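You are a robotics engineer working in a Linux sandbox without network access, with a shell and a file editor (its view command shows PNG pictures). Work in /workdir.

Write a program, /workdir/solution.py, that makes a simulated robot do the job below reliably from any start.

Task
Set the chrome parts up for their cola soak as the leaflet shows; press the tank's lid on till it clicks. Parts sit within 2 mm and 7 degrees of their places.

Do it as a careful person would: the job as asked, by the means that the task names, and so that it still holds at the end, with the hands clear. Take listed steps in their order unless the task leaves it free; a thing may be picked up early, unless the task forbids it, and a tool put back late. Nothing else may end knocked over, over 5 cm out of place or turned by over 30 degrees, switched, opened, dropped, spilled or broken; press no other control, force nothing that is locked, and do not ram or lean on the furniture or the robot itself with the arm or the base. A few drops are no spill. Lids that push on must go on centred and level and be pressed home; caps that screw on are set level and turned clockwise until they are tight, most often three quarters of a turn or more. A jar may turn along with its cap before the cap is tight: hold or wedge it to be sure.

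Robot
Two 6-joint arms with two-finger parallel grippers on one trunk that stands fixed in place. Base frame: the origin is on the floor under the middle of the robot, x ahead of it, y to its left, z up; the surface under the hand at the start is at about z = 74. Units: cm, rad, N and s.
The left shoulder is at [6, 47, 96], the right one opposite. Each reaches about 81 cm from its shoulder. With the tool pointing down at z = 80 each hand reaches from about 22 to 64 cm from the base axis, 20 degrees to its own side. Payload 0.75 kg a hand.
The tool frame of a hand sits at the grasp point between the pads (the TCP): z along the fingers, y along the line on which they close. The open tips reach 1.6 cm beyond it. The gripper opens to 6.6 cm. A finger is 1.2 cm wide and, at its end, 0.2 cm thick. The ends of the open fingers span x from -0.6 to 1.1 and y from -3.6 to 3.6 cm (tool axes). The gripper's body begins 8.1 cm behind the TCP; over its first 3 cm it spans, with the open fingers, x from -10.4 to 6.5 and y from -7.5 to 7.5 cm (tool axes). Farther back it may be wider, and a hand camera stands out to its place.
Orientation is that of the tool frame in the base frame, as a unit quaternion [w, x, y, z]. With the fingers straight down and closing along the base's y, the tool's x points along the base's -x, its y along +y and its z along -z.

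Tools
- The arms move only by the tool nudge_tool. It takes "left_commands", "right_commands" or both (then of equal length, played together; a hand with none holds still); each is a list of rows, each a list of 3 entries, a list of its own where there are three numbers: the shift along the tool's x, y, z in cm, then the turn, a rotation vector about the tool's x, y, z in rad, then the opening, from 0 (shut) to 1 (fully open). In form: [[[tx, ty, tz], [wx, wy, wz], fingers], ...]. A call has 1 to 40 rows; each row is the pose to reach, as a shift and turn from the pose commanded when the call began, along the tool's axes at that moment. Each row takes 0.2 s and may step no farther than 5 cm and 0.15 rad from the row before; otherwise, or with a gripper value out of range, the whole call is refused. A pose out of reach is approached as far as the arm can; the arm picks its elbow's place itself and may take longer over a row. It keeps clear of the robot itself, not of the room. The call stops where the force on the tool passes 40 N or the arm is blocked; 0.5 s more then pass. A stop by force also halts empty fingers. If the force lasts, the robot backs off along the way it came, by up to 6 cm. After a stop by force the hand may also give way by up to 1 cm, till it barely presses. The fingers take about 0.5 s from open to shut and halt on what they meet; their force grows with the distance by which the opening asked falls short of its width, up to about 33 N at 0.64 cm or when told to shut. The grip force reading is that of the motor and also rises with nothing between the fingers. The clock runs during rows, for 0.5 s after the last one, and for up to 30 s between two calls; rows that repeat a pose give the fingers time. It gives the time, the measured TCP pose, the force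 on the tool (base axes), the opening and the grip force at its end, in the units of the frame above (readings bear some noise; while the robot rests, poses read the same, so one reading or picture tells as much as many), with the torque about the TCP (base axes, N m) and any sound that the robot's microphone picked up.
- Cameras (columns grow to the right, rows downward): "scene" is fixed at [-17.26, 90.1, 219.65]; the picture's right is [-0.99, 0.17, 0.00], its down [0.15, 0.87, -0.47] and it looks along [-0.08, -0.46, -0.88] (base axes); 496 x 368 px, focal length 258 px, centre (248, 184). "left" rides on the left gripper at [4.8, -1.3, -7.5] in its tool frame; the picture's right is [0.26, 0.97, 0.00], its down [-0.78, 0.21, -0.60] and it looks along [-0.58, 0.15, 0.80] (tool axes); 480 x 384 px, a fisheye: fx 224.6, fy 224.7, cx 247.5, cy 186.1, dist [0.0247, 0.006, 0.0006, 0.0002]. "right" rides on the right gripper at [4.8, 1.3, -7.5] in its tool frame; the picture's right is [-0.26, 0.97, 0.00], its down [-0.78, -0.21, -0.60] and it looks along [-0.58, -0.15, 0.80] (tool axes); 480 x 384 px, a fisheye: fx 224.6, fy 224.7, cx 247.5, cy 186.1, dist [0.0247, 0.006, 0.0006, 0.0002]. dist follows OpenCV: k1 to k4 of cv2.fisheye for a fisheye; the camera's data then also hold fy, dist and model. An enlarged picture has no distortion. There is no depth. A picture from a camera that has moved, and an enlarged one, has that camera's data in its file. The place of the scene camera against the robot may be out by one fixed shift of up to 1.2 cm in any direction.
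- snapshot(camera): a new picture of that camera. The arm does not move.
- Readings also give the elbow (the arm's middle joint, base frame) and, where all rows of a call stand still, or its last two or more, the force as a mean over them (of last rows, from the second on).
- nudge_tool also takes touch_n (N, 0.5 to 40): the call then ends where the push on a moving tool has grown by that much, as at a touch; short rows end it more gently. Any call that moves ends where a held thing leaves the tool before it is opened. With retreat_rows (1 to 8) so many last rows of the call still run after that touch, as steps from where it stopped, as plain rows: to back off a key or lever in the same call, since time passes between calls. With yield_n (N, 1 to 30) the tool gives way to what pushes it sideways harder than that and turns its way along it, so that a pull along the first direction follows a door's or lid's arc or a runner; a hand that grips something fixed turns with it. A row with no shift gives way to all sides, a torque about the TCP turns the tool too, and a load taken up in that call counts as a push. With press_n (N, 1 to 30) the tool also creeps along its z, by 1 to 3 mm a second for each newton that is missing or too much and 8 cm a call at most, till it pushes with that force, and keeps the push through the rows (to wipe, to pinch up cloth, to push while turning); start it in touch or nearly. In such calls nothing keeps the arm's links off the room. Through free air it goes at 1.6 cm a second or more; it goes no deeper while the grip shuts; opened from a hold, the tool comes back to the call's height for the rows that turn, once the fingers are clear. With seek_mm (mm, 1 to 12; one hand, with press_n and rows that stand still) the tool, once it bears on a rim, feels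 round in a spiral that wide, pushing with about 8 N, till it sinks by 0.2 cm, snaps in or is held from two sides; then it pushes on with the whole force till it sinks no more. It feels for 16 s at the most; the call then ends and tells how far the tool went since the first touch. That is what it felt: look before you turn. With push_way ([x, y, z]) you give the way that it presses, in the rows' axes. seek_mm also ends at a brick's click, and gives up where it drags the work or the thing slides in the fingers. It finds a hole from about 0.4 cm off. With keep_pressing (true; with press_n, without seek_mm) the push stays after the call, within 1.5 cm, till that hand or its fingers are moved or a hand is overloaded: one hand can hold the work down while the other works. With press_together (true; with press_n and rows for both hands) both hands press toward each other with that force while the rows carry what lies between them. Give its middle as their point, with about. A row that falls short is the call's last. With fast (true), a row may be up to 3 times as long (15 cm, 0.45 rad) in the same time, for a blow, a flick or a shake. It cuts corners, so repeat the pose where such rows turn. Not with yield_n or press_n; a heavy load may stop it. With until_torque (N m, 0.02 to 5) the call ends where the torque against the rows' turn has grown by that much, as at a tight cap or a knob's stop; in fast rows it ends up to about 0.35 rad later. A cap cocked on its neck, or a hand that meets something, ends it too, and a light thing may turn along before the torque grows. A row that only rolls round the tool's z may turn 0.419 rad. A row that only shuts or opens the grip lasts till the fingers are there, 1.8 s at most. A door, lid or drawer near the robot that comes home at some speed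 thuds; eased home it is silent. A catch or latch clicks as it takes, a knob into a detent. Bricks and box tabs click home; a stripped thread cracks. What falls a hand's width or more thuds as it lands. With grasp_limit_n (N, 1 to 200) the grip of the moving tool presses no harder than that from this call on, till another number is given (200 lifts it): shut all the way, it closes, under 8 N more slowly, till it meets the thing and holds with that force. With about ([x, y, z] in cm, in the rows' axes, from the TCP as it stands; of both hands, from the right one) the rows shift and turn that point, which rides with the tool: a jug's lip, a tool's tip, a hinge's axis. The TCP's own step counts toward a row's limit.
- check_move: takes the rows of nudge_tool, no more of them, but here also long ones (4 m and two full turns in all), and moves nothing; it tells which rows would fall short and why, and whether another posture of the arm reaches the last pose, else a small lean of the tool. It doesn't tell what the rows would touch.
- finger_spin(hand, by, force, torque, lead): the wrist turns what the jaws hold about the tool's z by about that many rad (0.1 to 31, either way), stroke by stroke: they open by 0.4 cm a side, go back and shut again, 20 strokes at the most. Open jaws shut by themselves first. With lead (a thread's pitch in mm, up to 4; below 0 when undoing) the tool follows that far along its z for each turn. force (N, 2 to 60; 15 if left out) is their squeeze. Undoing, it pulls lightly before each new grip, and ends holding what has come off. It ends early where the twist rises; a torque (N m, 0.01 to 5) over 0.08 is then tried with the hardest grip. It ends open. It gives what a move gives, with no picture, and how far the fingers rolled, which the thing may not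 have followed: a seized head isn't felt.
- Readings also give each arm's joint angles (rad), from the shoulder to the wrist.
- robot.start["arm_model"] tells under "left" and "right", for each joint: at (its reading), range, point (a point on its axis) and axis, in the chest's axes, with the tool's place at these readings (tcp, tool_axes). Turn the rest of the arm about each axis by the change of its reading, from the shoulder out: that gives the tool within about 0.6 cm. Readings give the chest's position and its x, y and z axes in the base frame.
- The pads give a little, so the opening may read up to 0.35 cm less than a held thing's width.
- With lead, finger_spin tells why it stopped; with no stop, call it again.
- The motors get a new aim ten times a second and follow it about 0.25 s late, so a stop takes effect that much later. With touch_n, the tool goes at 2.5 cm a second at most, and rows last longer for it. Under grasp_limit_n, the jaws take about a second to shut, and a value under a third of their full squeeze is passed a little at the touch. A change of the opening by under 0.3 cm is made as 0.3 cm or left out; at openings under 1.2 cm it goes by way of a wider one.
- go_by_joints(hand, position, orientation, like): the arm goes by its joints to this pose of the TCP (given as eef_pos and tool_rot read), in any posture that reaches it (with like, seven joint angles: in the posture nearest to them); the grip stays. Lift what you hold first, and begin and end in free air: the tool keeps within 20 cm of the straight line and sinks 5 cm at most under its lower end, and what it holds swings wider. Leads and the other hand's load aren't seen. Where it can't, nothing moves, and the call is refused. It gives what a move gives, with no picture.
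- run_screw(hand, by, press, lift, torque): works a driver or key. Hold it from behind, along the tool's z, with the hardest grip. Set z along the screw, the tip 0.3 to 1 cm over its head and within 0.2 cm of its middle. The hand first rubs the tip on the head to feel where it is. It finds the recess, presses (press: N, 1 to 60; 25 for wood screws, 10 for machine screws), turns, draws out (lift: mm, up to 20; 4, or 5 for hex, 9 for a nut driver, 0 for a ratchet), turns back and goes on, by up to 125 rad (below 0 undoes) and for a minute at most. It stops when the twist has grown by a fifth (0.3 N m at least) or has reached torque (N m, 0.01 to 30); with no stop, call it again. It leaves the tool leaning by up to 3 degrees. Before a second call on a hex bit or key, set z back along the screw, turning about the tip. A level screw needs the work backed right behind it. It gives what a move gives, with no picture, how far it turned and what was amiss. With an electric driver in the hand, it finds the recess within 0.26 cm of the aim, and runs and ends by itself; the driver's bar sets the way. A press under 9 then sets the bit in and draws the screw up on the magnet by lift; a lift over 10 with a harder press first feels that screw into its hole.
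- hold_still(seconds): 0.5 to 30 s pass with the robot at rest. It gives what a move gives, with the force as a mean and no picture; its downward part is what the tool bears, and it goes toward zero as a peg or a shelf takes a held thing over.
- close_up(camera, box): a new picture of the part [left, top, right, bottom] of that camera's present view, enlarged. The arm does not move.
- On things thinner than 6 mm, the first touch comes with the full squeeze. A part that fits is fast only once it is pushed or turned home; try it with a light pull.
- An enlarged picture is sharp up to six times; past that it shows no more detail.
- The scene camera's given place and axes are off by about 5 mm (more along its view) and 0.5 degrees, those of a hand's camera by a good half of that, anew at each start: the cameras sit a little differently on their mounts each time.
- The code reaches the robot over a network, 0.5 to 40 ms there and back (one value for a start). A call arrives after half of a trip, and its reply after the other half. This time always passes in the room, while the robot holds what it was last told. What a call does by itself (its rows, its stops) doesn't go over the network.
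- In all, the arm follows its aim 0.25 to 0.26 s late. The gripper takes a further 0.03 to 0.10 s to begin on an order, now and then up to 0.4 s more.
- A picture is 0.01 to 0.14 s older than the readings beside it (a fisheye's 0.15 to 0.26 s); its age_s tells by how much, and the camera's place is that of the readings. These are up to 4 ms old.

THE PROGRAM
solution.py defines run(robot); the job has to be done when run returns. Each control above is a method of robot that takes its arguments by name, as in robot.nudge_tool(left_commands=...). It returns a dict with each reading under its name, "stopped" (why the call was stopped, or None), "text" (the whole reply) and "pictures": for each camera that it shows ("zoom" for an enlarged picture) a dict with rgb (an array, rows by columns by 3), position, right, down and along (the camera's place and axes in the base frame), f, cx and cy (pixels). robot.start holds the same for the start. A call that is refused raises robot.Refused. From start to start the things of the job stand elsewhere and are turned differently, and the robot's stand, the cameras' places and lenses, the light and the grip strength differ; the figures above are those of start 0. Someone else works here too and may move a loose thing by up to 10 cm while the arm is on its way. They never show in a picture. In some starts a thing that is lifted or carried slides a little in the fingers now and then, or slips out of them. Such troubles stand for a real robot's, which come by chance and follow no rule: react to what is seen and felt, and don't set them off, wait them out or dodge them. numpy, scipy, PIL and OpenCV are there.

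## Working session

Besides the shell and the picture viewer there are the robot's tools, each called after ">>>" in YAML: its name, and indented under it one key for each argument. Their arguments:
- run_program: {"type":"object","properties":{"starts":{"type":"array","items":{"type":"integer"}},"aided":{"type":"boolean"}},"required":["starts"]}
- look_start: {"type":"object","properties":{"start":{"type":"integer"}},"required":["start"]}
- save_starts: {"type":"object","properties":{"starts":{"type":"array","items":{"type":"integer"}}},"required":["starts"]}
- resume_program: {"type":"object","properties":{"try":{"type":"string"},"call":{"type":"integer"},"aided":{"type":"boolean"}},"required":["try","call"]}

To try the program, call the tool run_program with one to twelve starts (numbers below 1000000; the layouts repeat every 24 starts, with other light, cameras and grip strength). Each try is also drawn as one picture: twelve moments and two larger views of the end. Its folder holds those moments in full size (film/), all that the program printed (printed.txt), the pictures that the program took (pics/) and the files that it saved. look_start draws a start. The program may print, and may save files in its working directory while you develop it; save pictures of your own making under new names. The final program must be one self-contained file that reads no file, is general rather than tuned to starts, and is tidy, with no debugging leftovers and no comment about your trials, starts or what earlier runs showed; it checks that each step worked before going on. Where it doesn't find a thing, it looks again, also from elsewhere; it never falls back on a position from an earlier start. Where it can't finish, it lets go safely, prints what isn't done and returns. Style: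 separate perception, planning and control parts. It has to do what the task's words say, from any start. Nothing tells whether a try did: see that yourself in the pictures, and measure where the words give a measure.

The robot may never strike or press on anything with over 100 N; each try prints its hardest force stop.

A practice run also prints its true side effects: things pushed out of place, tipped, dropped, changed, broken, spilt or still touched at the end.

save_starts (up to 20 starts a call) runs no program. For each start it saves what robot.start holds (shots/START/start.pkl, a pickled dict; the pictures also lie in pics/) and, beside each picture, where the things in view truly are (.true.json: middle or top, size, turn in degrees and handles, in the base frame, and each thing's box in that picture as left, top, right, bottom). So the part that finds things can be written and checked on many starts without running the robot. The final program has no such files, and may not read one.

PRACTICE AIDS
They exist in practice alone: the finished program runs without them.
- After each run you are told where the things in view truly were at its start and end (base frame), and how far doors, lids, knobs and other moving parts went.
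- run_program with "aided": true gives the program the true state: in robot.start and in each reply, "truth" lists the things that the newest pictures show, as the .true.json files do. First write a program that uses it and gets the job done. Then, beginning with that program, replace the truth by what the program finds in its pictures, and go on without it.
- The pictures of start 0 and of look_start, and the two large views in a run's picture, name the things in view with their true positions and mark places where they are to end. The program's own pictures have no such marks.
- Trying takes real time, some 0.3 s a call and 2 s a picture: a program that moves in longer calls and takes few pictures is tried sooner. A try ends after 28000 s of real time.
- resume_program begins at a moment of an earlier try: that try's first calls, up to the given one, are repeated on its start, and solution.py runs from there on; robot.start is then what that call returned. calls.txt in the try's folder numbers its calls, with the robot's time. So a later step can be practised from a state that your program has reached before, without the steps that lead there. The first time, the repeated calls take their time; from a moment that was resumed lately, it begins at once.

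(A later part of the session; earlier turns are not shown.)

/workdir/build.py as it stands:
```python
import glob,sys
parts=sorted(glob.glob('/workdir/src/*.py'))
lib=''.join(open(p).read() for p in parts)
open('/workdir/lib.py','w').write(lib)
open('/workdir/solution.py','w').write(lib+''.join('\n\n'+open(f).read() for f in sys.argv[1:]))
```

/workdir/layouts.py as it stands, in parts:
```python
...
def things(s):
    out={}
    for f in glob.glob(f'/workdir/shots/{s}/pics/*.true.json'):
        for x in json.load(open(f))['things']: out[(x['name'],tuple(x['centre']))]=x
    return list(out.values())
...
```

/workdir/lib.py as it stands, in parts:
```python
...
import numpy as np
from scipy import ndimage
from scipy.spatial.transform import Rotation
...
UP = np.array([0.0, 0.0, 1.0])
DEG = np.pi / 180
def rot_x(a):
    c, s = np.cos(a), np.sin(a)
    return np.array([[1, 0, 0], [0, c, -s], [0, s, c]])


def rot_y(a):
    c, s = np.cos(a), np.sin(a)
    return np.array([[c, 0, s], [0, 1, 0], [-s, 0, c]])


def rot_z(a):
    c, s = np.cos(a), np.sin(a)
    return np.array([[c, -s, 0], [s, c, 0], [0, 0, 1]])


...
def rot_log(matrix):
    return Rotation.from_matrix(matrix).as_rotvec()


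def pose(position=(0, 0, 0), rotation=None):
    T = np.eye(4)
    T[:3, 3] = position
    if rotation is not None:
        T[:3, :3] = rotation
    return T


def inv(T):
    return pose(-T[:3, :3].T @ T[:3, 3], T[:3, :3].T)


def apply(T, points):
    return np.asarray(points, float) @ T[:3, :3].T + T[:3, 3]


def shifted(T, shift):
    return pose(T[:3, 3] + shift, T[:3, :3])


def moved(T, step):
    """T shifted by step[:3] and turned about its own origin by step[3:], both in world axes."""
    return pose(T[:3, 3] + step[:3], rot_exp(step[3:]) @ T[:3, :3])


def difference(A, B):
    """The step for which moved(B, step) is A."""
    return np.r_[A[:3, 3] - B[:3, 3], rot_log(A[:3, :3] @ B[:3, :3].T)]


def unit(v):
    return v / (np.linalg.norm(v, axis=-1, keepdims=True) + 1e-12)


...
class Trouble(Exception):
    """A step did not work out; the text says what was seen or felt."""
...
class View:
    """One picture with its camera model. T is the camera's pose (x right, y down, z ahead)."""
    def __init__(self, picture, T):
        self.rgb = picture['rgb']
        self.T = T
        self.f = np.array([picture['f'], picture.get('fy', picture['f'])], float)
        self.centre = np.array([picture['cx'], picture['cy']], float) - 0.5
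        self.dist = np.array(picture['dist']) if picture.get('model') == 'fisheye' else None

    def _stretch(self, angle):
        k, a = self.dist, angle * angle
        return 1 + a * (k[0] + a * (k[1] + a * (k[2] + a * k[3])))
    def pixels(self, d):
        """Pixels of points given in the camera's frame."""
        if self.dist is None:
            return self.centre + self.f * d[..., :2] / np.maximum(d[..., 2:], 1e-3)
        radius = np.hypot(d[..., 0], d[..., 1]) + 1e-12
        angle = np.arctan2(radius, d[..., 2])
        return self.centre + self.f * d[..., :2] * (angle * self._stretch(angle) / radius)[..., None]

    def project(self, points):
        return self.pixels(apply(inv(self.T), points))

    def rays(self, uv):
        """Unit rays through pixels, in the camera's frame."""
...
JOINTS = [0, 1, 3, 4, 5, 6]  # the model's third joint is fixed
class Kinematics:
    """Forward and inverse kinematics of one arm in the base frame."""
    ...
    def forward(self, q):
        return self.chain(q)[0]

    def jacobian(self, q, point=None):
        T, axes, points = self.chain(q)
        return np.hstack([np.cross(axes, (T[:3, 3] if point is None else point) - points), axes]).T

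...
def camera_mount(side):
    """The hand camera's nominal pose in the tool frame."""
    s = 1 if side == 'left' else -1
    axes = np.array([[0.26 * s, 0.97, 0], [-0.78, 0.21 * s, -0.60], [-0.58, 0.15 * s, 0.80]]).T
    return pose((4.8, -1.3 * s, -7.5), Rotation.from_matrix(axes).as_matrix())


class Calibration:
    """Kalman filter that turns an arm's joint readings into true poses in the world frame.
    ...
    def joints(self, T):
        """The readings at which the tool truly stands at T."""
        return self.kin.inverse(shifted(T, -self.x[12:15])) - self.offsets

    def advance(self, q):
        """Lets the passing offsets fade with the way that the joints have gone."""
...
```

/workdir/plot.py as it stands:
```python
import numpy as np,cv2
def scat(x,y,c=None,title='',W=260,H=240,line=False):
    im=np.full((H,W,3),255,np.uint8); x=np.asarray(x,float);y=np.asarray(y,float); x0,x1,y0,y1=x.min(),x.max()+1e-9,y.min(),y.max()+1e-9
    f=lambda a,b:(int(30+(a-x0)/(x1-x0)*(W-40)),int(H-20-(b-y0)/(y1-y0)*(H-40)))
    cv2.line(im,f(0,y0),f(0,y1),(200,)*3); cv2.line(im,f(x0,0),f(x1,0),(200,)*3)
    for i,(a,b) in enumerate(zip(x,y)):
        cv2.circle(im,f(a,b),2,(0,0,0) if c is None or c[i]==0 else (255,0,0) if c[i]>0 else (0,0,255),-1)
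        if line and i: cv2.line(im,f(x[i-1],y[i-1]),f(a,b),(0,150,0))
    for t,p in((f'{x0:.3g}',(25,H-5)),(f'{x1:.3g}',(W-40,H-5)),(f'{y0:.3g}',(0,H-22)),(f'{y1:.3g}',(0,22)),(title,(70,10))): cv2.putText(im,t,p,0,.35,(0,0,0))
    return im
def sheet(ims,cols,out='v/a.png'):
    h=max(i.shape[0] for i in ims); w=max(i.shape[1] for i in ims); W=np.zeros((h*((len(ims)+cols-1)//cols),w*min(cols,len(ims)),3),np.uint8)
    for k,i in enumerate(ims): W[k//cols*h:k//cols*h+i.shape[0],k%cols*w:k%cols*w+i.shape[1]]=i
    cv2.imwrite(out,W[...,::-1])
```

```bash
cd /workdir; cat > src/70_arm.py <<'E'


# ======================================================================================
# Control: one arm
# ======================================================================================

FULL_OPENING = 6.6


class Friction:
    """Learns how far each joint rests from its command: a sag, and a play to either side of it."""

    SCATTER = np.array([1.5, 1.3, 1.8, 2.0, 2.0, 2.3]) * 1e-3
    SAG_SPREAD = np.array([1, 6, 5, 2, 3, 1]) * 1e-3

    def __init__(self):
        self.x = np.array([[0, -18, -7, 0, -1, 0], [3.3, 13.5, 6, 3, 4.5, 4]]).T * 1e-3
        self.P = np.array([np.diag([s, p * 1e-3]) ** 2 for s, p in zip(self.SAG_SPREAD, [1, 4, 3, 1, 2, 1.5])])

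    def lead(self, way):
        return self.x[:, 0] + way * self.x[:, 1]

    def forget(self, travel):
        self.P[:, 0, 0] += self.SAG_SPREAD ** 2 * min(travel, 1) * 0.5 + 1e-7
        self.P[:, 1, 1] += (0.15 * self.x[:, 1]) ** 2 * min(travel, 1)

    def learn(self, way, lead):
        for j in np.nonzero(way)[0]:
            h = np.array([1, way[j]])
            gain = self.P[j] @ h / (h @ self.P[j] @ h + self.SCATTER[j] ** 2)
            self.x[j] += gain * np.clip(lead[j] - h @ self.x[j], -0.015, 0.015)
            self.P[j] -= np.outer(gain, h @ self.P[j])


class Arm:
    """Moves one arm. The joints stick, so each is led past its goal."""

    def __init__(self, robot, side):
        self.robot, self.side = robot, side
        self.kin = Kinematics(robot.start['arm_model'][side], np.round(robot.start['chest position'], 1))
        self.cal = Calibration(self.kin, side)
        self.friction = Friction()
        self.gap = FULL_OPENING
        self.q = None
        self.read(robot.start)
        self.aim = self.kin.forward(self.q + self.friction.lead(0))

    def read(self, reply):
        """Takes the readings from a reply; the finer reading of the position sharpens the joint angles."""
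        q = np.array(reply[self.side + '_joint angles'], float)[JOINTS]
        J = self.kin.jacobian(q)[:3]
        miss = reply[self.side + '_eef_pos'] - self.kin.forward(q)[:3, 3]
        if self.q is not None:
            self.friction.forget(np.linalg.norm((q - self.q)[1:5]))
        self.q = q + J.T @ np.linalg.solve(J @ J.T + 300 * np.eye(3), miss)
        self.opening = reply[self.side + '_opening']
        self.force = np.array(reply[self.side + '_force'], float)
        self.reply = reply
        self.cal.advance(self.q)

    @property
    def tool(self):
        return self.cal.tool(self.q)

    def send(self, aims, gaps=None, **options):
        """Plays commanded poses (base frame) as rows, filling in rows where a step is too long."""
        gaps = [self.gap] * len(aims) if gaps is None else gaps
        rows, last = [], self.aim
        for aim, gap in zip(aims, gaps):
            step = difference(aim, last)
            count = int(max(np.linalg.norm(step[:3]) / 4.8, np.linalg.norm(step[3:]) / 0.145)) + 1
            rows += [(moved(last, step * k / count), gap) for k in range(1, count + 1)]
            last = aim
        for first in range(0, len(rows), 40):
            part = rows[first:first + 40]
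            local = [(inv(self.aim) @ aim, gap) for aim, gap in part]
            commands = [[T[:3, 3].tolist(), rot_log(T[:3, :3]).tolist(), float(np.clip(gap / FULL_OPENING, 0, 1))]
                        for T, gap in local]
            reply = self.robot.nudge_tool(**{self.side + '_commands': commands}, **options)
            self.read(reply)
            self.aim, self.gap = part[-1]
            if reply['stopped'] or 'out of reach' in reply['text']:
                self.aim = self.kin.forward(self.q + self.friction.lead(0))
                return reply['stopped'] or 'out of reach'
        return None

    def step(self, goal, way, learn=True):
        """A short, exact move to joint readings; way tells for each joint the direction in which it goes."""
        command = goal + self.friction.lead(way)
        aim = self.kin.forward(command)
        try:
            reply = self.robot.go_by_joints(
                hand=self.side, position=aim[:3, 3].tolist(), like=np.insert(command, 2, 0).tolist(),
                orientation=np.roll(Rotation.from_matrix(aim[:3, :3]).as_quat(), 1).tolist())
        except self.robot.Refused:
            return self.send([aim] * 2)
        self.read(reply)
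        self.aim = aim
        if learn and not reply['stopped']:
            self.friction.learn(way, command - self.q)
        return reply['stopped']

    def follow(self, path, rest=1):
        """Follows joint readings row by row; returns why the arm stopped short, or None."""
        aims, last, way = [], self.q, np.zeros(6)
        for q in path:
            moving = abs(q - last) > 4e-4
            way = np.where(moving, np.sign(q - last), way)
            last = np.where(moving, q, last)
            aims.append(self.kin.forward(q + self.friction.lead(way)))
        return self.send(aims + aims[-1:] * rest)

    def close_in(self, T, weights, learn=True):
        """One exact step toward T by those joints whose move gains more than it scatters."""
        J = weights[:, None] * self.kin.jacobian(self.q)
        miss = weights * difference(T, self.tool)
        scatter = ((J * Friction.SCATTER) ** 2).sum(0)
        options = []
        for used in list(itertools.product((0, 1), repeat=6))[1:]:
            change = np.linalg.solve((J * used).T @ (J * used) + 0.3 * np.eye(6), (J * used).T @ miss)
            options.append((((miss - J @ change) ** 2).sum() + scatter @ used, change))
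        change = min(options, key=lambda option: option[0])[1]
        return self.step(self.q + change, np.sign(np.round(change, 6)), learn)

    def settle(self, T, tolerance, tries=6, weights=np.array([1, 1, 0.4, 2, 2, 3])):
        """Creeps up on a pose in free air; returns the weighted distance that is left."""
        for attempt in range(tries + 1):
            left = np.linalg.norm(weights * difference(T, self.tool))
            if left < tolerance or attempt == tries:
                return left
            self.close_in(T, weights)

    def line(self, T, pace=2.0):
        """Moves the tool straight to T, by about pace cm a row."""
        start = self.tool
        step = difference(T, start)
        count = int(max(np.linalg.norm(step[:3]), 30 * np.linalg.norm(step[3:])) / pace) + 1
        return self.follow([self.cal.joints(moved(start, step * k / count)) for k in range(1, count + 1)])

    def swing(self, T, pace=4.0):
        """Goes to T by the joints, keeping the tool's height even."""
        start, goal = self.q, self.cal.joints(T)
        z0 = self.tool[2, 3]
        count = int(max(np.linalg.norm(T[:3, 3] - self.tool[:3, 3]), 30 * abs(goal - start).max()) / pace * 1.3) + 2
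        path = []
        for s in (1 - np.cos(np.pi * np.arange(1, count + 1) / count)) / 2:
            via = self.cal.tool(start + (goal - start) * s)
            via[2, 3] = max(via[2, 3], z0 + (T[2, 3] - z0) * s)
            path.append(self.cal.joints(via))
        return self.follow(path)

    def grip(self, gap, **options):
        return self.send([self.aim] * 3, [gap] * 3, **options)
E
cat > dev_ctl.py <<'E'
def run(robot):
    np.set_printoptions(precision=2,suppress=True,linewidth=200)
    D=rot_y(np.pi); rng=np.random.default_rng(0)
    A=[Arm(robot,s) for s in('left','right')]
    for a,g in zip(A,(1,-1)): a.swing(pose((30,32*g,102),rot_z(-g*.5)@D))
    for L,g in zip(A,(1,-1)):
        H=pose((43,3*g,88),rot_x(-.15*g)@rot_z(1.57*g)@D); E=[];F=[];G=[]
        for k in range(4):
            L.swing(shifted(H,[0,0,4])); L.line(H,1)
            G.append([L.settle(H,.0,0)]+[L.settle(H,.0,1) for i in range(3)])
            for j in range(3):
                T=shifted(H,np.r_[rng.normal(0,.2,2),0]); E.append([L.settle(T,.0,1) for i in range(3)])
            for j in range(3):
                T=shifted(T,[0,0,-.3]); L.settle(T,0,1); F.append(difference(T,L.tool)[:3])
            L.swing(pose((rng.uniform(30,50),g*rng.uniform(15,40),rng.uniform(92,100)),rot_z(g*rng.uniform(-2.5,1.5))@D))
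        print('arrive',np.mean(G,0)*10,'small',np.percentile(E,[50,90],axis=0).ravel()*10,'descend',np.mean(F,0)*10,np.std(F,0)*10,'\n',L.friction.x.T*1e3)
        L.swing(pose((30,32*g,102),rot_z(-g*.5)@D))
E
python3 build.py dev_ctl.py
```

```text
(no output)
```

>>> run_program:
  starts: [4,7]

```text
start 4: the program ran to its end; ended at 209 s after 152 calls; force stops 0; side effects: none; picture: runs/014_start4/film.png
truly, at the start (base frame, cm): yellow soak rack middle [59.3, 23.5, 76.9], turned -90.0 degrees; large chrome rim middle [50.7, 35.1, 75.5], turned -15.0 degrees; large chrome rim middle [42.4, 20.4, 75.5], turned 116.0 degrees; large chrome grille middle [41.6, 13.6, 76.1], turned 14.0 degrees; long chrome bumper middle [35.9, -2.2, 75.8], turned -153.0 degrees; small red funnel middle [36.6, -16.3, 76.5], turned 47.0 degrees; blue tank lid middle [58.0, -24.4, 76.0], turned -4.0 degrees; wooden funnel stand middle [45.3, -20.5, 75.6], turned -90.0 degrees; shipping label middle [45.5, -43.0, 81.5], turned -90.0 degrees; glass soak tank middle [57.8, 1.0, 77.7], turned -90.0 degrees; label feeder middle [48.1, -43.0, 77.7], turned -90.0 degrees
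truly, at the end (base frame, cm): yellow soak rack middle [59.3, 23.5, 76.9], turned -90.0 degrees; large chrome rim middle [50.7, 35.1, 75.5], turned -15.0 degrees; large chrome rim middle [42.4, 20.4, 75.5], turned 116.0 degrees; large chrome grille middle [41.6, 13.6, 76.1], turned 14.0 degrees; long chrome bumper middle [35.9, -2.2, 75.8], turned -153.0 degrees; small red funnel middle [36.6, -16.3, 76.5], turned 47.0 degrees; blue tank lid middle [58.0, -24.4, 76.0], turned -4.0 degrees; shipping label middle [45.5, -43.0, 81.5], turned -90.0 degrees; label feeder middle [48.1, -43.0, 77.7], turned -90.0 degrees; wooden funnel stand middle [45.3, -20.5, 75.6], turned -90.0 degrees; brown carton left wall middle [28.0, -59.0, 74.8], turned to 2.0 degrees (shut 90.0, open 0.0); brown carton left top flap middle [36.5, -59.0, 74.8], turned to 0.0 degrees (shut 90.0, open 0.0); teal club t-shirt middle [50.5, 54.1, 78.1], its own corners (two of the hem, then the upper outer ends) [[36.9, 58.5, 74.2], [50.5, 55.9, 74.1], [41.9, 46.4, 74.3], [43.5, 62.0, 74.1]], the middle of its top edge [64.4, 53.2, 74.9], 13% lying open; brown carton left bottom flap middle [19.5, -59.0, 74.8], turned to 0.0 degrees (shut 90.0, open 0.0); blue rim set box middle [48.0, -57.5, 75.5], turned -90.0 degrees; brown carton middle [28.0, -62.5, 74.2], turned -90.0 degrees
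truly, parts that move: brown carton left wall turns from 90 (shut) to 0 (open) degrees: 2 at the start, 2 to 2 on the way, 2 at the end; brown carton left top flap turns from 90 (shut) to 0 (open) degrees: 0 at the start, 0 to 0 on the way, 0 at the end; brown carton left bottom flap turns from 90 (shut) to 0 (open) degrees: 0 at the start, 0 to 0 on the way, 0 at the end; brown carton front top flap turns from 90 (shut) to 0 (open) degrees: 0 at the start, 0 to 0 on the way, 0 at the end
arrive [1.27 1.6  0.96 0.83] small [0.97 0.62 0.82 1.48 1.   1.19] descend [-0.17 -0.13 -0.44] [0.38 0.53 1.33] 
 [[  0.   -23.8   -8.83   1.57   0.01   0.02]
 [  3.3   16.37   6.92   2.84   2.24   2.09]]
arrive [1.75 1.45 1.36 0.75] small [1.01 1.02 0.68 1.71 1.52 1.03] descend [ 0.35 -0.09  0.  ] [0.52 0.41 1.48] 
 [[  0.   -23.92  -7.    -0.2    0.51   0.81]
 [  3.3   17.19   6.     4.1    4.63   1.63]]

start 7: the program ran to its end; ended at 211 s after 152 calls; force stops 0; side effects: none; picture: runs/014_start7/film.png
truly, at the start (base frame, cm): yellow soak rack middle [59.3, 23.5, 76.9], turned -90.0 degrees; large chrome rim middle [49.7, 28.3, 75.5], turned 21.0 degrees; large chrome rim middle [62.8, 12.7, 75.5], turned 5.0 degrees; large chrome grille middle [30.2, 22.5, 75.5], turned -90.0 degrees; long chrome bumper middle [44.3, -8.9, 75.9], turned -166.0 degrees; small red funnel middle [38.3, 0.4, 77.1], turned -80.0 degrees; blue tank lid middle [58.5, -22.5, 76.0], turned 1.0 degrees; wooden funnel stand middle [45.3, -20.5, 75.6], turned -90.0 degrees; glass soak tank middle [57.8, 1.0, 77.7], turned -90.0 degrees; shipping label middle [45.5, -43.0, 81.5], turned -90.0 degrees; label feeder middle [48.1, -43.0, 77.7], turned -90.0 degrees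; green project board middle [64.8, 1.0, 74.3], turned -90.0 degrees
truly, at the end (base frame, cm): yellow soak rack middle [59.3, 23.5, 76.9], turned -90.0 degrees; large chrome rim middle [49.7, 28.3, 75.5], turned 21.0 degrees; large chrome rim middle [62.8, 12.7, 75.5], turned 5.0 degrees; large chrome grille middle [30.2, 22.5, 75.5], turned -90.0 degrees; long chrome bumper middle [44.3, -8.9, 75.9], turned -166.0 degrees; small red funnel middle [38.3, 0.4, 77.1], turned -80.0 degrees; blue tank lid middle [58.5, -22.5, 76.0], turned 1.0 degrees; shipping label middle [45.5, -43.0, 81.5], turned -90.0 degrees; label feeder middle [48.1, -43.0, 77.7], turned -90.0 degrees; wooden funnel stand middle [45.3, -20.5, 75.6], turned -90.0 degrees; brown carton left wall middle [28.0, -59.0, 74.8], turned to 2.0 degrees (shut 90.0, open 0.0); brown carton left top flap middle [36.5, -59.0, 74.8], turned to 0.0 degrees (shut 90.0, open 0.0); teal club t-shirt middle [50.4, 54.1, 78.1], its own corners (two of the hem, then the upper outer ends) [[36.9, 58.5, 74.2], [50.5, 55.9, 74.1], [41.9, 46.5, 74.3], [43.5, 62.0, 74.1]], the middle of its top edge [64.4, 53.2, 74.9], 13% lying open; brown carton left bottom flap middle [19.5, -59.0, 74.8], turned to 0.0 degrees (shut 90.0, open 0.0); blue rim set box middle [48.0, -57.5, 75.5], turned -90.0 degrees; brown carton middle [28.0, -62.5, 74.2], turned -90.0 degrees
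truly, parts that move: brown carton left wall turns from 90 (shut) to 0 (open) degrees: 2 at the start, 2 to 2 on the way, 2 at the end; brown carton left top flap turns from 90 (shut) to 0 (open) degrees: 0 at the start, 0 to 0 on the way, 0 at the end; brown carton left bottom flap turns from 90 (shut) to 0 (open) degrees: 0 at the start, 0 to 0 on the way, 0 at the end; brown carton front top flap turns from 90 (shut) to 0 (open) degrees: 0 at the start, 0 to 0 on the way, 0 at the end
arrive [1.43 0.81 0.42 0.56] small [0.81 0.8  0.8  1.15 1.56 1.48] descend [ 0.16 -0.17  0.11] [0.62 0.63 1.78] 
 [[  0.   -23.68  -8.     0.32   1.62   2.08]
 [  3.3   17.76   6.15   3.12   2.34   2.08]]
arrive [0.76 1.09 1.25 0.94] small [1.09 0.85 0.57 1.54 1.12 1.2 ] descend [-0.07 -0.02 -0.03] [0.61 0.52 1.73] 
 [[  0.   -21.52  -6.33   1.37   6.24  -2.31]
 [  3.3   17.4    5.92   2.88   5.53   2.76]]
```

```bash
cd /workdir
python3 - <<'E'
from lib import *
import pickle
from plot import sheet
ims=[]
for s,side in ((1,'left'),(2,'right')):
    st=pickle.load(open(f'shots/{s}/start.pkl','rb')); im=st['pictures'][side]['rgb']
    im=(255*(im/255.)**.55).astype(np.uint8); ims.append(cv2.resize(im,None,fx=1.6,fy=1.6,interpolation=cv2.INTER_CUBIC))
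sheet(ims,2)
log=pickle.load(open('runs/007_start0/log.pkl','rb'))
print([(i,e['cam'],e['tag'],e['read']['left_opening'],e['read']['right_opening'],e['pic']['rgb'].shape) for i,e in enumerate(log)])
E
```

```text
[(0, 'right', 'grip0_1', 6.6, 6.6, (384, 480, 3)), (1, 'right', 'grip0_1', 6.6, 6.6, (480, 480, 3)), (2, 'left', 'own0_1', 6.6, 6.6, (384, 480, 3)), (3, 'right', 'grip0_0', 0.0, 6.6, (384, 480, 3)), (4, 'right', 'grip0_0', 0.0, 6.6, (480, 480, 3)), (5, 'left', 'own0_0', 0.0, 6.6, (384, 480, 3)), (6, 'right', 'grip90_1', 6.6, 6.6, (384, 480, 3)), (7, 'right', 'grip90_1', 6.6, 6.6, (480, 480, 3)), (8, 'left', 'own90_1', 6.6, 6.6, (384, 480, 3)), (9, 'right', 'grip90_0', 0.0, 6.6, (384, 480, 3)), (10, 'right', 'grip90_0', 0.0, 6.6, (480, 480, 3)), (11, 'left', 'own90_0', 0.0, 6.6, (384, 480, 3)), (12, 'right', 'grip180_1', 6.6, 6.6, (384, 480, 3)), (13, 'right', 'grip180_1', 6.6, 6.6, (480, 480, 3)), (14, 'left', 'own180_1', 6.6, 6.6, (384, 480, 3)), (15, 'right', 'grip180_0', 0.0, 6.6, (384, 480, 3)), (16, 'right', 'grip180_0', 0.0, 6.6, (480, 480, 3)), (17, 'left', 'own180_0', 0.0, 6.6, (384, 480, 3))]
```

View /workdir/v/a.png

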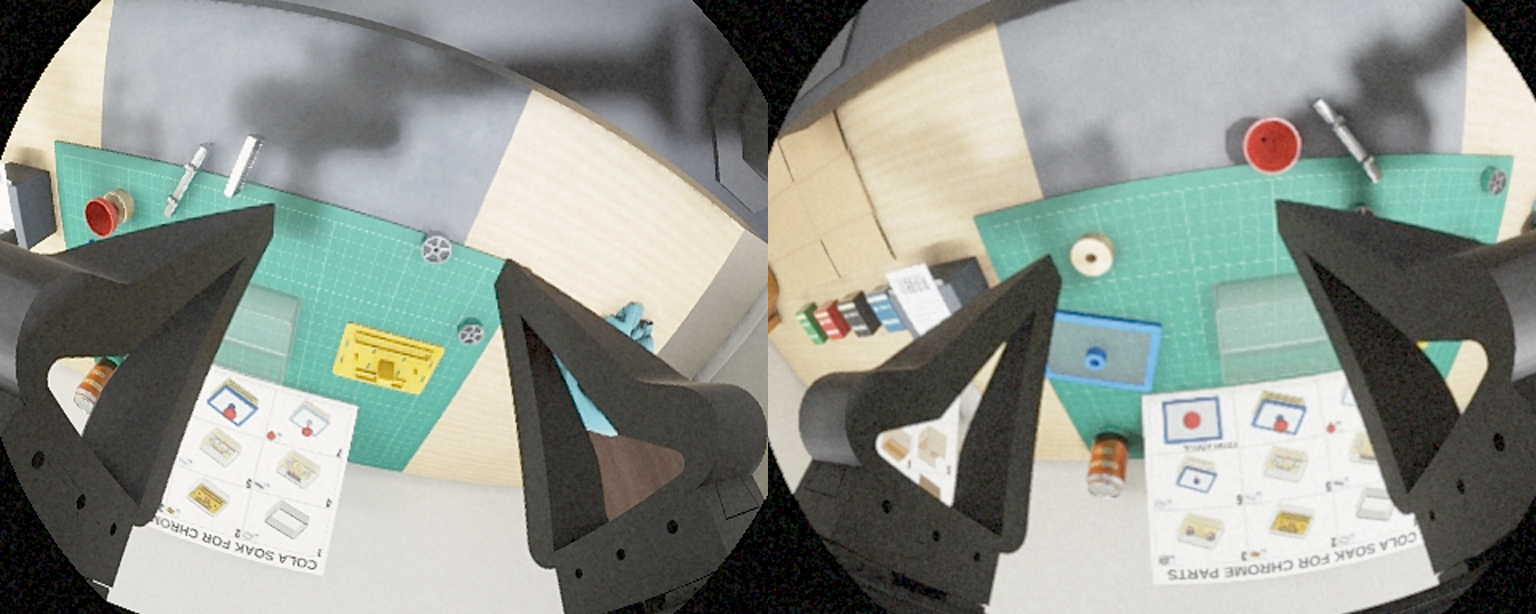

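```bash
cd /workdir; sed -i 's/^from scipy import ndimage$/from scipy import ndimage\nfrom scipy.optimize import linprog\nfrom scipy.spatial import ConvexHull/' src/10_geometry.py
cat > src/20_shapes.py <<'E'


# ======================================================================================
# The shapes of the things. Each frame has its origin under the middle and x along the length.
# ======================================================================================

BOARD_Z = 74.6
TABLE_Z = 74.0
GRID_PITCH = 2.0
FULL_OPENING = 6.6


def outline(half_x, half_y, radius, z, at=(0, 0)):
    """The corners of a level rectangle with rounded corners."""
    steps = 0 if radius == 0 else 3 if radius < 0.55 else 5 if radius < 1.2 else 8
    corners = []
    for k, (sx, sy) in enumerate(((1, 1), (-1, 1), (-1, -1), (1, -1))):
        for a in (k + np.linspace(0, 1, steps + 1)) * np.pi / 2:
            corners.append([at[0] + sx * (half_x - radius) + radius * np.cos(a),
                            at[1] + sy * (half_y - radius) + radius * np.sin(a), z])
    return np.array(corners)


def circle(radius, z, at=(0, 0)):
    return outline(radius, radius, radius, z, at)


def block(half_x, half_y, radius, low, high, at=(0, 0)):
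    return np.vstack([outline(half_x, half_y, radius, z, at) for z in (low, high)])


def turned(*profile, at=(0, 0)):
    return np.vstack([circle(radius, z, at) for radius, z in profile])


def mirrored(points, *axes):
    points = np.array(points, float)
    for axis in axes:
        points = np.vstack([points, points * np.where(np.arange(3) == axis, -1, 1)])
    return points


class Shape:
    """Convex solids and lines drawn on them, as points along all edges that a picture may show.

    Each line is a closed loop of points with the normal of the face that it lies on, or None."""

    def __init__(self, solids, lines=(), spacing=0.3):
        self.planes, edges = [], []
        for corners in solids:
            hull = ConvexHull(corners)
            normals = hull.equations[:, :3]
            self.planes.append(np.unique(hull.equations.round(5), axis=0))
            for a, neighbours in enumerate(hull.neighbors):
                for k, b in enumerate(neighbours):
                    if a < b and normals[a] @ normals[b] < 0.9999:
                        ends = corners[np.delete(hull.simplices[a], k)]
                        edges.append((*ends, normals[a], normals[b], normals[a] @ normals[b] < 0.8))
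        for loop, normal in lines:
            sides = (UP, -UP) if normal is None else (normal, normal)
            edges += [(a, b, *sides, True) for a, b in zip(loop, np.roll(loop, -1, 0))][:1 if len(loop) == 2 else None]
        rows = []
        for a, b, first, second, sharp in edges:
            length = np.linalg.norm(b - a)
            count = max(1, round(length / spacing))
            rows += [np.r_[a + (b - a) * (k + 0.5) / count, unit(b - a), first, second, sharp, length / count]
                     for k in range(count) if length > 1e-3]
        rows = np.array(rows)
        self.points, self.tangents, self.first, self.second = np.split(rows[:, :12], 4, 1)
        self.sharp, self.lengths = rows[:, 12] > 0, rows[:, 13]
        self.corners = np.vstack(list(solids) + [loop for loop, _ in lines])

    def hides(self, points, eye, margin=-0.03):
        """Which points lie behind the solids as seen from the eye, all in the shape's frame."""
        hidden = np.zeros(len(points), bool)
        for planes in self.planes:
            start = points @ planes[:, :3].T + planes[:, 3] - margin
            slope = (eye - points) @ planes[:, :3].T
            t = -start / np.where(abs(slope) < 1e-9, 1e-9, slope)
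            hidden |= np.where(slope < -1e-9, t, 0).max(1) < np.where(slope < -1e-9, 1, t).min(1).clip(None, 1)
        return hidden

    def visible(self, eye):
        """Indices of the points on creases and silhouettes that the eye sees."""
        first, second = (((eye - self.points) * normal).sum(1) > 0 for normal in (self.first, self.second))
        index = np.nonzero((first != second) | (first & self.sharp))[0]
        return index[~self.hides(self.points[index], eye)]


PLATE_TOP = 0.3
PEGS = [(-4.7, 0), (4.7, 0)]
GRILLE_SLOT, BUMPER_SLOT = (0, 3.6), (0, -3.6)

RACK = Shape([block(7.5, 5.5, 0.8, 0, PLATE_TOP), block(1.2, 0.5, 0.5, PLATE_TOP, 4.6),
              block(4.2, 1.0, 0, PLATE_TOP, 1.0, GRILLE_SLOT), block(6.0, 1.1, 0, PLATE_TOP, 1.0, BUMPER_SLOT)]
             + [turned((0.3, PLATE_TOP), (0.3, 1.6), (0.2, 1.8), at=peg) for peg in PEGS],
             [(outline(3.9, 0.7, 0, 1.0, GRILLE_SLOT), UP), (outline(5.7, 0.8, 0, 1.0, BUMPER_SLOT), UP)]
             + [(outline(0.2, 0.7, 0, PLATE_TOP, (x, y)), UP) for x in (-6.6, -2.4, 2.4, 6.6) for y in (-1.7, 1.7)])
RIM = Shape([turned((1.8, 0), (1.8, 1.8))], [(circle(1.6, 1.8), UP), (circle(0.34, 1.8), UP)])
GRILLE = Shape([block(3.8, 0.6, 0, 0, 3.0)])
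BUMPER = Shape([mirrored([(5.3, 0.4, 0), (5.6, 0.7, 0.3), (5.6, 0.7, 1.7), (5.3, 0.4, 2.0)], 0, 1)]
               + [block(0.4, 0.7, 0.2, 1.0, 2.7, (x, 0)) for x in (-2.8, 2.8)])
LID = Shape([block(8.55, 6.55, 0.5, 0, 1.15), turned((1.5, 1.15), (1.5, 2.8))],
            [(outline(7.4, 5.4, 0, 1.15), UP), (circle(0.75, 2.8), UP)], spacing=0.4)
FUNNEL = Shape([turned((0.95, 2.0), (2.7, 3.85), (2.7, 5.1)), turned((0.95, 1.7), (0.95, 2.0)),
                turned((0.5, 0), (0.55, 1.7))], [(circle(2.55, 5.1), UP)])
STAND = Shape([turned((2.4, 0), (2.4, 2.0))], [(circle(0.75, 2.0), UP)])
TANK = Shape([], [(outline(8.2, 6.2, 1.0, 6.2), None), (outline(7.9, 5.9, 0.7, 6.2), None)], spacing=0.4)

FINGER = Shape([np.array([(-0.3, 0, 1.6), (0.9, 0, 1.6), (-0.3, 0.15, 1.6), (0.9, 0.15, 1.6),
                          (-2.9, 0.65, -5.8), (3.0, 0.65, -5.8), (-2.9, 3.3, -5.8), (3.0, 3.3, -5.8)])])
E
cat > src/35_fit.py <<'E'


# ======================================================================================
# Perception: fitting a shape to the edges in pictures
# ======================================================================================

def edge_features(view):
    """Brightness and two colour differences on a log scale, slightly blurred."""
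    if view.features is None:
        r, g, b = np.moveaxis(np.log(view.rgb.astype(np.float32) + 14), 2, 0)
        view.features = cv2.GaussianBlur(np.dstack([(r + g + b) * 0.3, r - g, (b - g) * 0.7]), (0, 0), 0.8)
    return view.features


def sample(image, uv):
    uv = uv.astype(np.float32)
    flat = uv.reshape(len(uv), -1, 2)
    values = cv2.remap(image, flat[..., 0], flat[..., 1], cv2.INTER_LINEAR, borderMode=cv2.BORDER_REPLICATE)
    return values.reshape(uv.shape[:-1] + image.shape[2:])


def in_sight(view, points, blockers=()):
    """Which world points are in the picture and behind neither the fingers nor the blockers."""
    local = apply(inv(view.T), points)
    uv = view.pixels(local)
    seen = ((uv > 3) & (uv < np.array(view.rgb.shape[1::-1]) - 4)).all(1) & (unit(local)[:, 2] > 0.5)
    for shape, T, margin in view.blockers + list(blockers):
        back = np.linalg.inv(T)
        seen[seen] = ~shape.hides(apply(back, points[seen]), apply(back, view.T[:3, 3]), margin)
    return seen


class Edges:
    """The picture edges that lie near a shape's visible edge points, as distances in cm across them."""

    PEAKS = 5

    def __init__(self, shape, T, views, spread, blockers):
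        parts = [self._gather(shape, T, view, spread, blockers) for view in views]
        parts = [part for part in parts if part is not None]
        if not parts:
            raise Trouble('out of sight')
        self.J, self.offsets, self.strengths, self.lengths, self.grain, self.index = map(np.concatenate, zip(*parts))
        self.weights = self.lengths / 1.5

    def _gather(self, shape, T, view, spread, blockers):
        index = shape.visible(apply(np.linalg.inv(T), view.T[:3, 3]))
        index = index[in_sight(view, apply(T, shape.points[index]), blockers)]
        if len(index) < 5:
            return None
        points, tangents = apply(T, shape.points[index]), shape.tangents[index] @ T[:3, :3].T
        across = np.cross(tangents, unit(points - view.T[:3, 3]))
        shortening = np.linalg.norm(across, axis=1)
        across = unit(across)
        J = np.hstack([across, np.cross(points - T[:3, 3], across)])
        uv = view.project(points)
        along = unit(view.project(points + 0.01 * tangents) - uv)
        normal = along[:, ::-1] * [1, -1]
        scale = ((view.project(points + 0.01 * across) - uv) * normal).sum(1) / 0.01
        normal, scale = normal * np.sign(scale)[:, None], abs(scale) + 1e-3
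        reach = 2.8 * np.sqrt(((J @ spread) ** 2).sum(1)) * scale + 0.1 * scale + 2.5
        steps = np.arange(-np.ceil(min(reach.max(), 70)) - 2, np.ceil(min(reach.max(), 70)) + 2.1, 0.5)
        sideways = np.array([-1, 0, 1])[:, None] * np.clip(0.1 * scale, 1.2, 4)[:, None, None]
        spots = uv[:, None, None] + steps[:, None, None] * normal[:, None, None] + (sideways * along[:, None])[:, None]
        strips = sample(edge_features(view), spots)
        profile = strips.mean(2)
        rise = np.linalg.norm(profile[:, 4:] - profile[:, :-4], axis=2)
        slant = np.linalg.norm(strips[:, 2:-2, 2] - strips[:, 2:-2, 0], axis=2)
        before, here, after = rise[:, :-2], rise[:, 1:-1], rise[:, 2:]
        where = steps[3:-3] + 0.25 * (before - after) / np.minimum(before - 2 * here + after, -1e-6)
        clean = np.maximum(here - 0.4 * slant[:, 1:-1], 0)
        peak = (here > before) & (here >= after) & (abs(steps[3:-3]) < reach[:, None])
        strength = peak * clean ** 2 / (clean ** 2 + shape.contrast ** 2)
        best = np.argsort(-strength * np.exp(-(steps[3:-3] / reach[:, None]) ** 2), 1)[:, :self.PEAKS]
        return (J, np.take_along_axis(where, best, 1) / scale[:, None], np.take_along_axis(strength, best, 1),
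                shape.lengths[index] * shortening, np.hypot(0.025, 0.45 / scale), index)

    def support(self, steps, blur):
        """For each step of the pose: how well each picture edge lies on its edge point."""
        miss = self.offsets - (steps @ self.J.T)[..., None]
        return self.strengths * np.exp(-0.5 * miss ** 2 / (self.grain ** 2 + blur ** 2)[:, None])

    def score(self, steps, blur):
        return self.support(steps, blur).max(-1) @ self.weights

    def climb(self, z, spread, pull, blurs):
        """Improves a step, spread @ z, against a unit normal prior on z about pull."""
        A = self.J @ spread
        for blur in blurs:
            share = self.support(spread @ z, blur)
            share /= share.sum(1, keepdims=True) + 0.25
            weight = self.weights / (self.grain ** 2 + blur ** 2)
            info = A.T @ (A * (weight * share.sum(1))[:, None]) + np.eye(len(z))
            z = np.linalg.solve(info, A.T @ (weight * (share * self.offsets).sum(1)) + pull)
        return z, info


def spread_of(R, shifts, turns, about=(0, 0, 0)):
    """A pose's uncertainty as columns of steps: along and about the axes R, turning about an offset point."""
    S = np.kron(np.eye(2), R) * np.r_[np.broadcast_to(shifts, 3), np.broadcast_to(turns, 3) * DEG]
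    S[:3] -= np.cross(S[3:].T, about).T
    return S


class Fit:
    """A fitted pose, the share of its visible edges that the pictures confirm, and its uncertainty."""

    def __init__(self, T, quality, seen, spread):
        self.T, self.quality, self.seen, self.spread = T, quality, seen, spread


def fit_shape(shape, guess, views, spread, blockers=(), starts=4):
    """The pose near the guess at which the shape's edges lie best on those of the pictures."""
    rng = np.random.default_rng(0)
    edges = Edges(shape, guess, views, spread, blockers)
    size = np.sqrt(((edges.J @ spread) ** 2).sum(1).mean())
    tries = np.vstack([np.zeros(6), rng.normal(size=(400, 6)) * rng.uniform(0.5, 1.4, (400, 1))])
    scores = np.concatenate([edges.score(part @ spread.T, 0.25 * size) for part in np.array_split(tries, 8)])
    blurs = size * np.array([0.3, 0.25, 0.2, 0.15, 0.12, 0.09, 0.06, 0.04])
    climbed = [edges.climb(z, spread, np.zeros(6), blurs)[0] for z in tries[np.r_[0, np.argsort(-scores)[:4 * starts]]]]
    climbed.sort(key=lambda z: 0.25 * z @ z - edges.score(spread @ z, 0.02))
    distinct = []
    for z in climbed:
        if len(distinct) < starts and all(abs(edges.J @ spread @ (z - other)).max() > 0.08 for other in distinct):
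            distinct.append(z)
    results = []
    for z in distinct:
        for blurs in ((0.08, 0.06, 0.05, 0.04, 0.03), (0.03, 0.02, 0.01, 0, 0)):
            edges = Edges(shape, moved(guess, spread @ z), views, spread * 0.02 / size, blockers)
            change, info = edges.climb(np.zeros(6), spread, -z, blurs)
            z = z + change
        quality = edges.score(spread @ change, 0.02) / edges.weights.sum()
        fit = Fit(moved(guess, spread @ z), quality, edges.lengths.sum(), spread @ np.linalg.cholesky(np.linalg.inv(info)))
        results.append((quality - 0.25 * z @ z / max(edges.weights.sum(), 8), fit))
    return max(results, key=lambda result: result[0])[1]
E
python3 - <<'E'
import re
p='/workdir/src/30_view.py'; s=open(p).read()
s=s.replace("""        self.dist = np.array(picture['dist']) if picture.get('model') == 'fisheye' else None
""","""        self.dist = np.array(picture['dist']) if picture.get('model') == 'fisheye' else None
        self.blockers = []
        self.features = None
""")
open(p,'w').write(s)
p='/workdir/src/20_shapes.py'; s=open(p).read()
s=s.replace("lines=(), spacing=0.3):\n        self.planes, edges = [], []","lines=(), spacing=0.3, contrast=0.15):\n        self.contrast = contrast\n        self.planes, edges = [], []").replace("None)], spacing=0.4)","None)], spacing=0.4, contrast=0.06)")
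s+='''

def finger_poses(tool, gap):
    """The frames of the two fingers; the second is the mirror image of the first."""
    return [tool @ pose((0, side * gap / 2, 0), np.diag([1, side, 1])) for side in (1, -1)]
'''
open(p,'w').write(s)
p='/workdir/src/70_arm.py'; s=open(p).read(); s=s.replace("FULL_OPENING = 6.6\n\n\n",""); open(p,'w').write(s)
E
cat > draw.py <<'E'
from lib import *
from plot import sheet
np.set_printoptions(precision=2,suppress=True,linewidth=200)
def overlay(view,items,zoom=1.0,crop=None,gamma=.7,size=None,blockers=()):
    "items: (shape,T,colour); crop: (world point, half cm)"
    h,w=view.rgb.shape[:2]; x0=y0=0; W,H=int(w*zoom),int(h*zoom)
    if crop is not None:
        c=view.project(np.array(crop[0],float)); half=crop[1]*view.f[0]/np.linalg.norm(view.T[:3,3]-crop[0]); x0,y0=c-half; W=H=size or 320; zoom=W/(2*half)
    M=np.array([[zoom,0,-x0*zoom],[0,zoom,-y0*zoom]]); im=cv2.warpAffine(view.rgb,M,(W,H),flags=cv2.INTER_CUBIC); im=np.ascontiguousarray((255*(im/255.)**gamma).astype(np.uint8))
    for sh,T,col in items:
        i=sh.visible(apply(np.linalg.inv(T),view.T[:3,3])); i=i[in_sight(view,apply(T,sh.points[i]),blockers)]
        for p,t,l in zip(sh.points[i],sh.tangents[i],sh.lengths[i]):
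            a,b=((view.project(apply(T,[p-t*l*.2,p+t*l*.2]))-[x0,y0])*zoom*16).astype(int); cv2.line(im,tuple(map(int,a)),tuple(map(int,b)),col,1,cv2.LINE_AA,4)
    return im
def label(im,t): cv2.putText(im,t,(2,12),0,.42,(0,0,0),3); cv2.putText(im,t,(2,12),0,.42,(255,255,0),1); return im
E
python3 build.py; cat > f1.py <<'E'
from draw import *
import pickle
# mean finger mask over starts, nominal mount
ims=[]
for side in('left','right'):
    acc=[]
    for s in range(24):
        p=pickle.load(open(f'shots/{s}/start.pkl','rb'))['pictures'][side]; v=View(p,camera_mount(side))
        if s==0: v0=v; uv=np.dstack(np.meshgrid(np.arange(480),np.arange(384))); rays=v0.rays(uv)
        acc.append(sample(p['rgb'],v.pixels(rays)))
    v0.rgb=np.median(acc,0).astype(np.uint8)
    ims.append(overlay(v0,[(FINGER,T,(255,0,0)) for T in finger_poses(np.eye(4),6.6)],1.6,gamma=.5))
log=pickle.load(open('runs/007_start0/log.pkl','rb'))
for i,g in((8,6.6),(11,0)): ims.append(overlay(View(log[i]['pic'],camera_mount('left')),[(FINGER,T,(255,0,0)) for T in finger_poses(np.eye(4),g)],1.6,gamma=.5))
sheet(ims,2)
E
python3 f1.py
```

```text
(no output)
```

View /workdir/v/a.png

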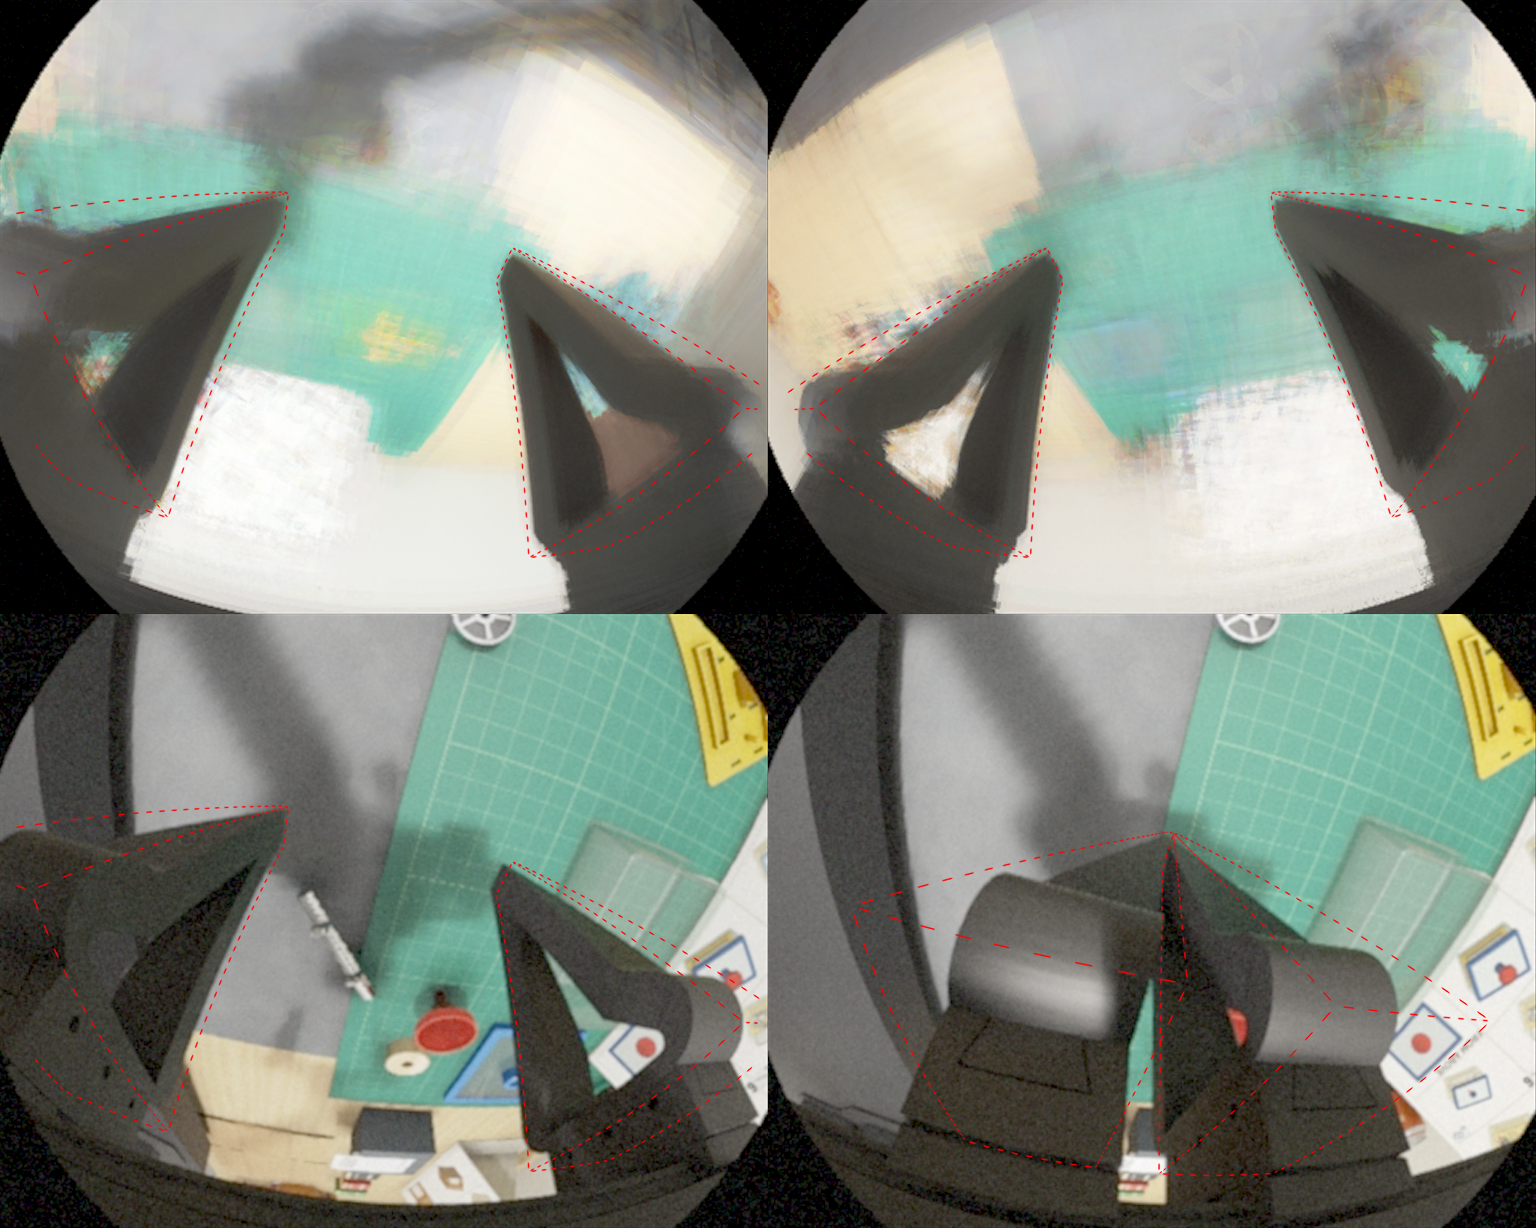

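```bash
cd /workdir; cat > tune.py <<'E'
from draw import *
def total(shape,cases,blur):
    s=w=0
    for c in cases:
        e=Edges(shape,c['T'],c['views'],np.eye(6)*np.r_[[.03]*3,[1e-4]*3],c.get('blockers',())); s+=e.score(np.zeros(6),blur); w+=e.weights.sum()
    return s/w
def tune(make,par,cases,sweeps=3,step=.04,fixed=(),after=None):
    par=dict(par)
    for it in range(sweeps):
        sh=make(**par)
        for c in cases: c['fit']=fit_shape(sh,c['guess'],c['views'],c['spread'],c.get('blockers',())); c['T']=c['fit'].T
        if after: after(cases)
        blur=.06*.6**it
        for k in par:
            if k in fixed: continue
            ds=np.array([-3,-2,-1,0,1,2,3])*step*.7**it; sc=[]
            for d in ds:
                try: sc.append(total(make(**{**par,k:par[k]+d}),cases,blur))
                except Exception as e: sc.append(0)
            sc=np.array(sc)-1e-4*abs(ds)/step; i=int(np.argmax(sc)); d=ds[i]
            if 0<i<6: d+=(ds[1]-ds[0])*.5*(sc[i-1]-sc[i+1])/(sc[i-1]-2*sc[i]+sc[i+1])
            par[k]=round(float(par[k]+d),3)
        print(it,par,'q',np.round(np.percentile([c['fit'].quality for c in cases],[0,50,100]),2),flush=True)
    return par
E
cat > f2.py <<'E'
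from tune import *
import pickle,time
def make(x0,x1,t,yi,a0,a1,yo,b1,g):
    p=np.array([(x0,0,1.6),(x1,0,1.6),(x0,t,1.6),(x1,t,1.6),(a0,yi,-3),(a1,yi,-3),(a0,yo,-3),(b1,yo,-3)])+[0,g,0]
    return Shape([p,p*[1,-1,1]],contrast=.3)
cases=[]
for s in range(24):
    st=pickle.load(open(f'shots/{s}/start.pkl','rb'))
    for side in('left','right'):
        cases.append(dict(side=side,views=[View(st['pictures'][side],np.eye(4))],guess=inv(camera_mount(side)),spread=spread_of(np.eye(3),.25,.3,-inv(camera_mount(side))[:3,3])))
def after(cases):
    d=np.array([difference(inv(c['T']),camera_mount(c['side'])) for c in cases]); print('mount mean',d.mean(0)*np.r_[1,1,1,57,57,57],'sd',d.std(0)*np.r_[1,1,1,57,57,57])
    for c,x in zip(cases,d): c['T']=inv(moved(camera_mount(c['side']),x-d.mean(0)))
t=time.time()
par=tune(make,dict(x0=-.3,x1=.85,t=.15,yi=.45,a0=-1.9,a1=2.0,yo=1.9,b1=2.0,g=3.35),cases,4,.05,after=after); print(time.time()-t)
sheet([overlay(c['views'][0],[(make(**par),c['fit'].T,(255,0,0))],1.5,gamma=.5)[200:] for c in cases[:6]],2)
E
python3 f2.py
```

```text
mount mean [ 0.02 -0.01  0.27  0.   -0.09  0.  ] sd [0.21 0.19 0.21 0.07 0.07 0.09]
0 {'x0': -0.217, 'x1': 0.75, 't': 0.076, 'yi': 0.465, 'a0': -1.895, 'a1': 2.15, 'yo': 1.75, 'b1': 1.907, 'g': 3.351} q [0.22 0.29 0.33]
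mount mean [ 0.01 -0.01  0.04  0.01 -0.13 -0.  ] sd [0.21 0.18 0.27 0.1  0.07 0.08]
1 {'x0': -0.202, 'x1': 0.759, 't': 0.034, 'yi': 0.478, 'a0': -1.893, 'a1': 2.166, 'yo': 1.645, 'b1': 1.887, 'g': 3.351} q [0.27 0.38 0.43]
mount mean [-0.   -0.02  0.02  0.02 -0.1  -0.02] sd [0.2  0.19 0.26 0.1  0.06 0.16]
2 {'x0': -0.184, 'x1': 0.787, 't': 0.028, 'yi': 0.484, 'a0': -1.878, 'a1': 2.15, 'yo': 1.615, 'b1': 1.883, 'g': 3.35} q [0.32 0.41 0.47]
mount mean [ 0.   -0.02 -0.01  0.01 -0.02 -0.02] sd [0.2  0.19 0.26 0.1  0.07 0.17]
3 {'x0': -0.195, 'x1': 0.797, 't': 0.025, 'yi': 0.482, 'a0': -1.865, 'a1': 2.144, 'yo': 1.612, 'b1': 1.88, 'g': 3.35} q [0.32 0.41 0.47]
37.69718623161316
```

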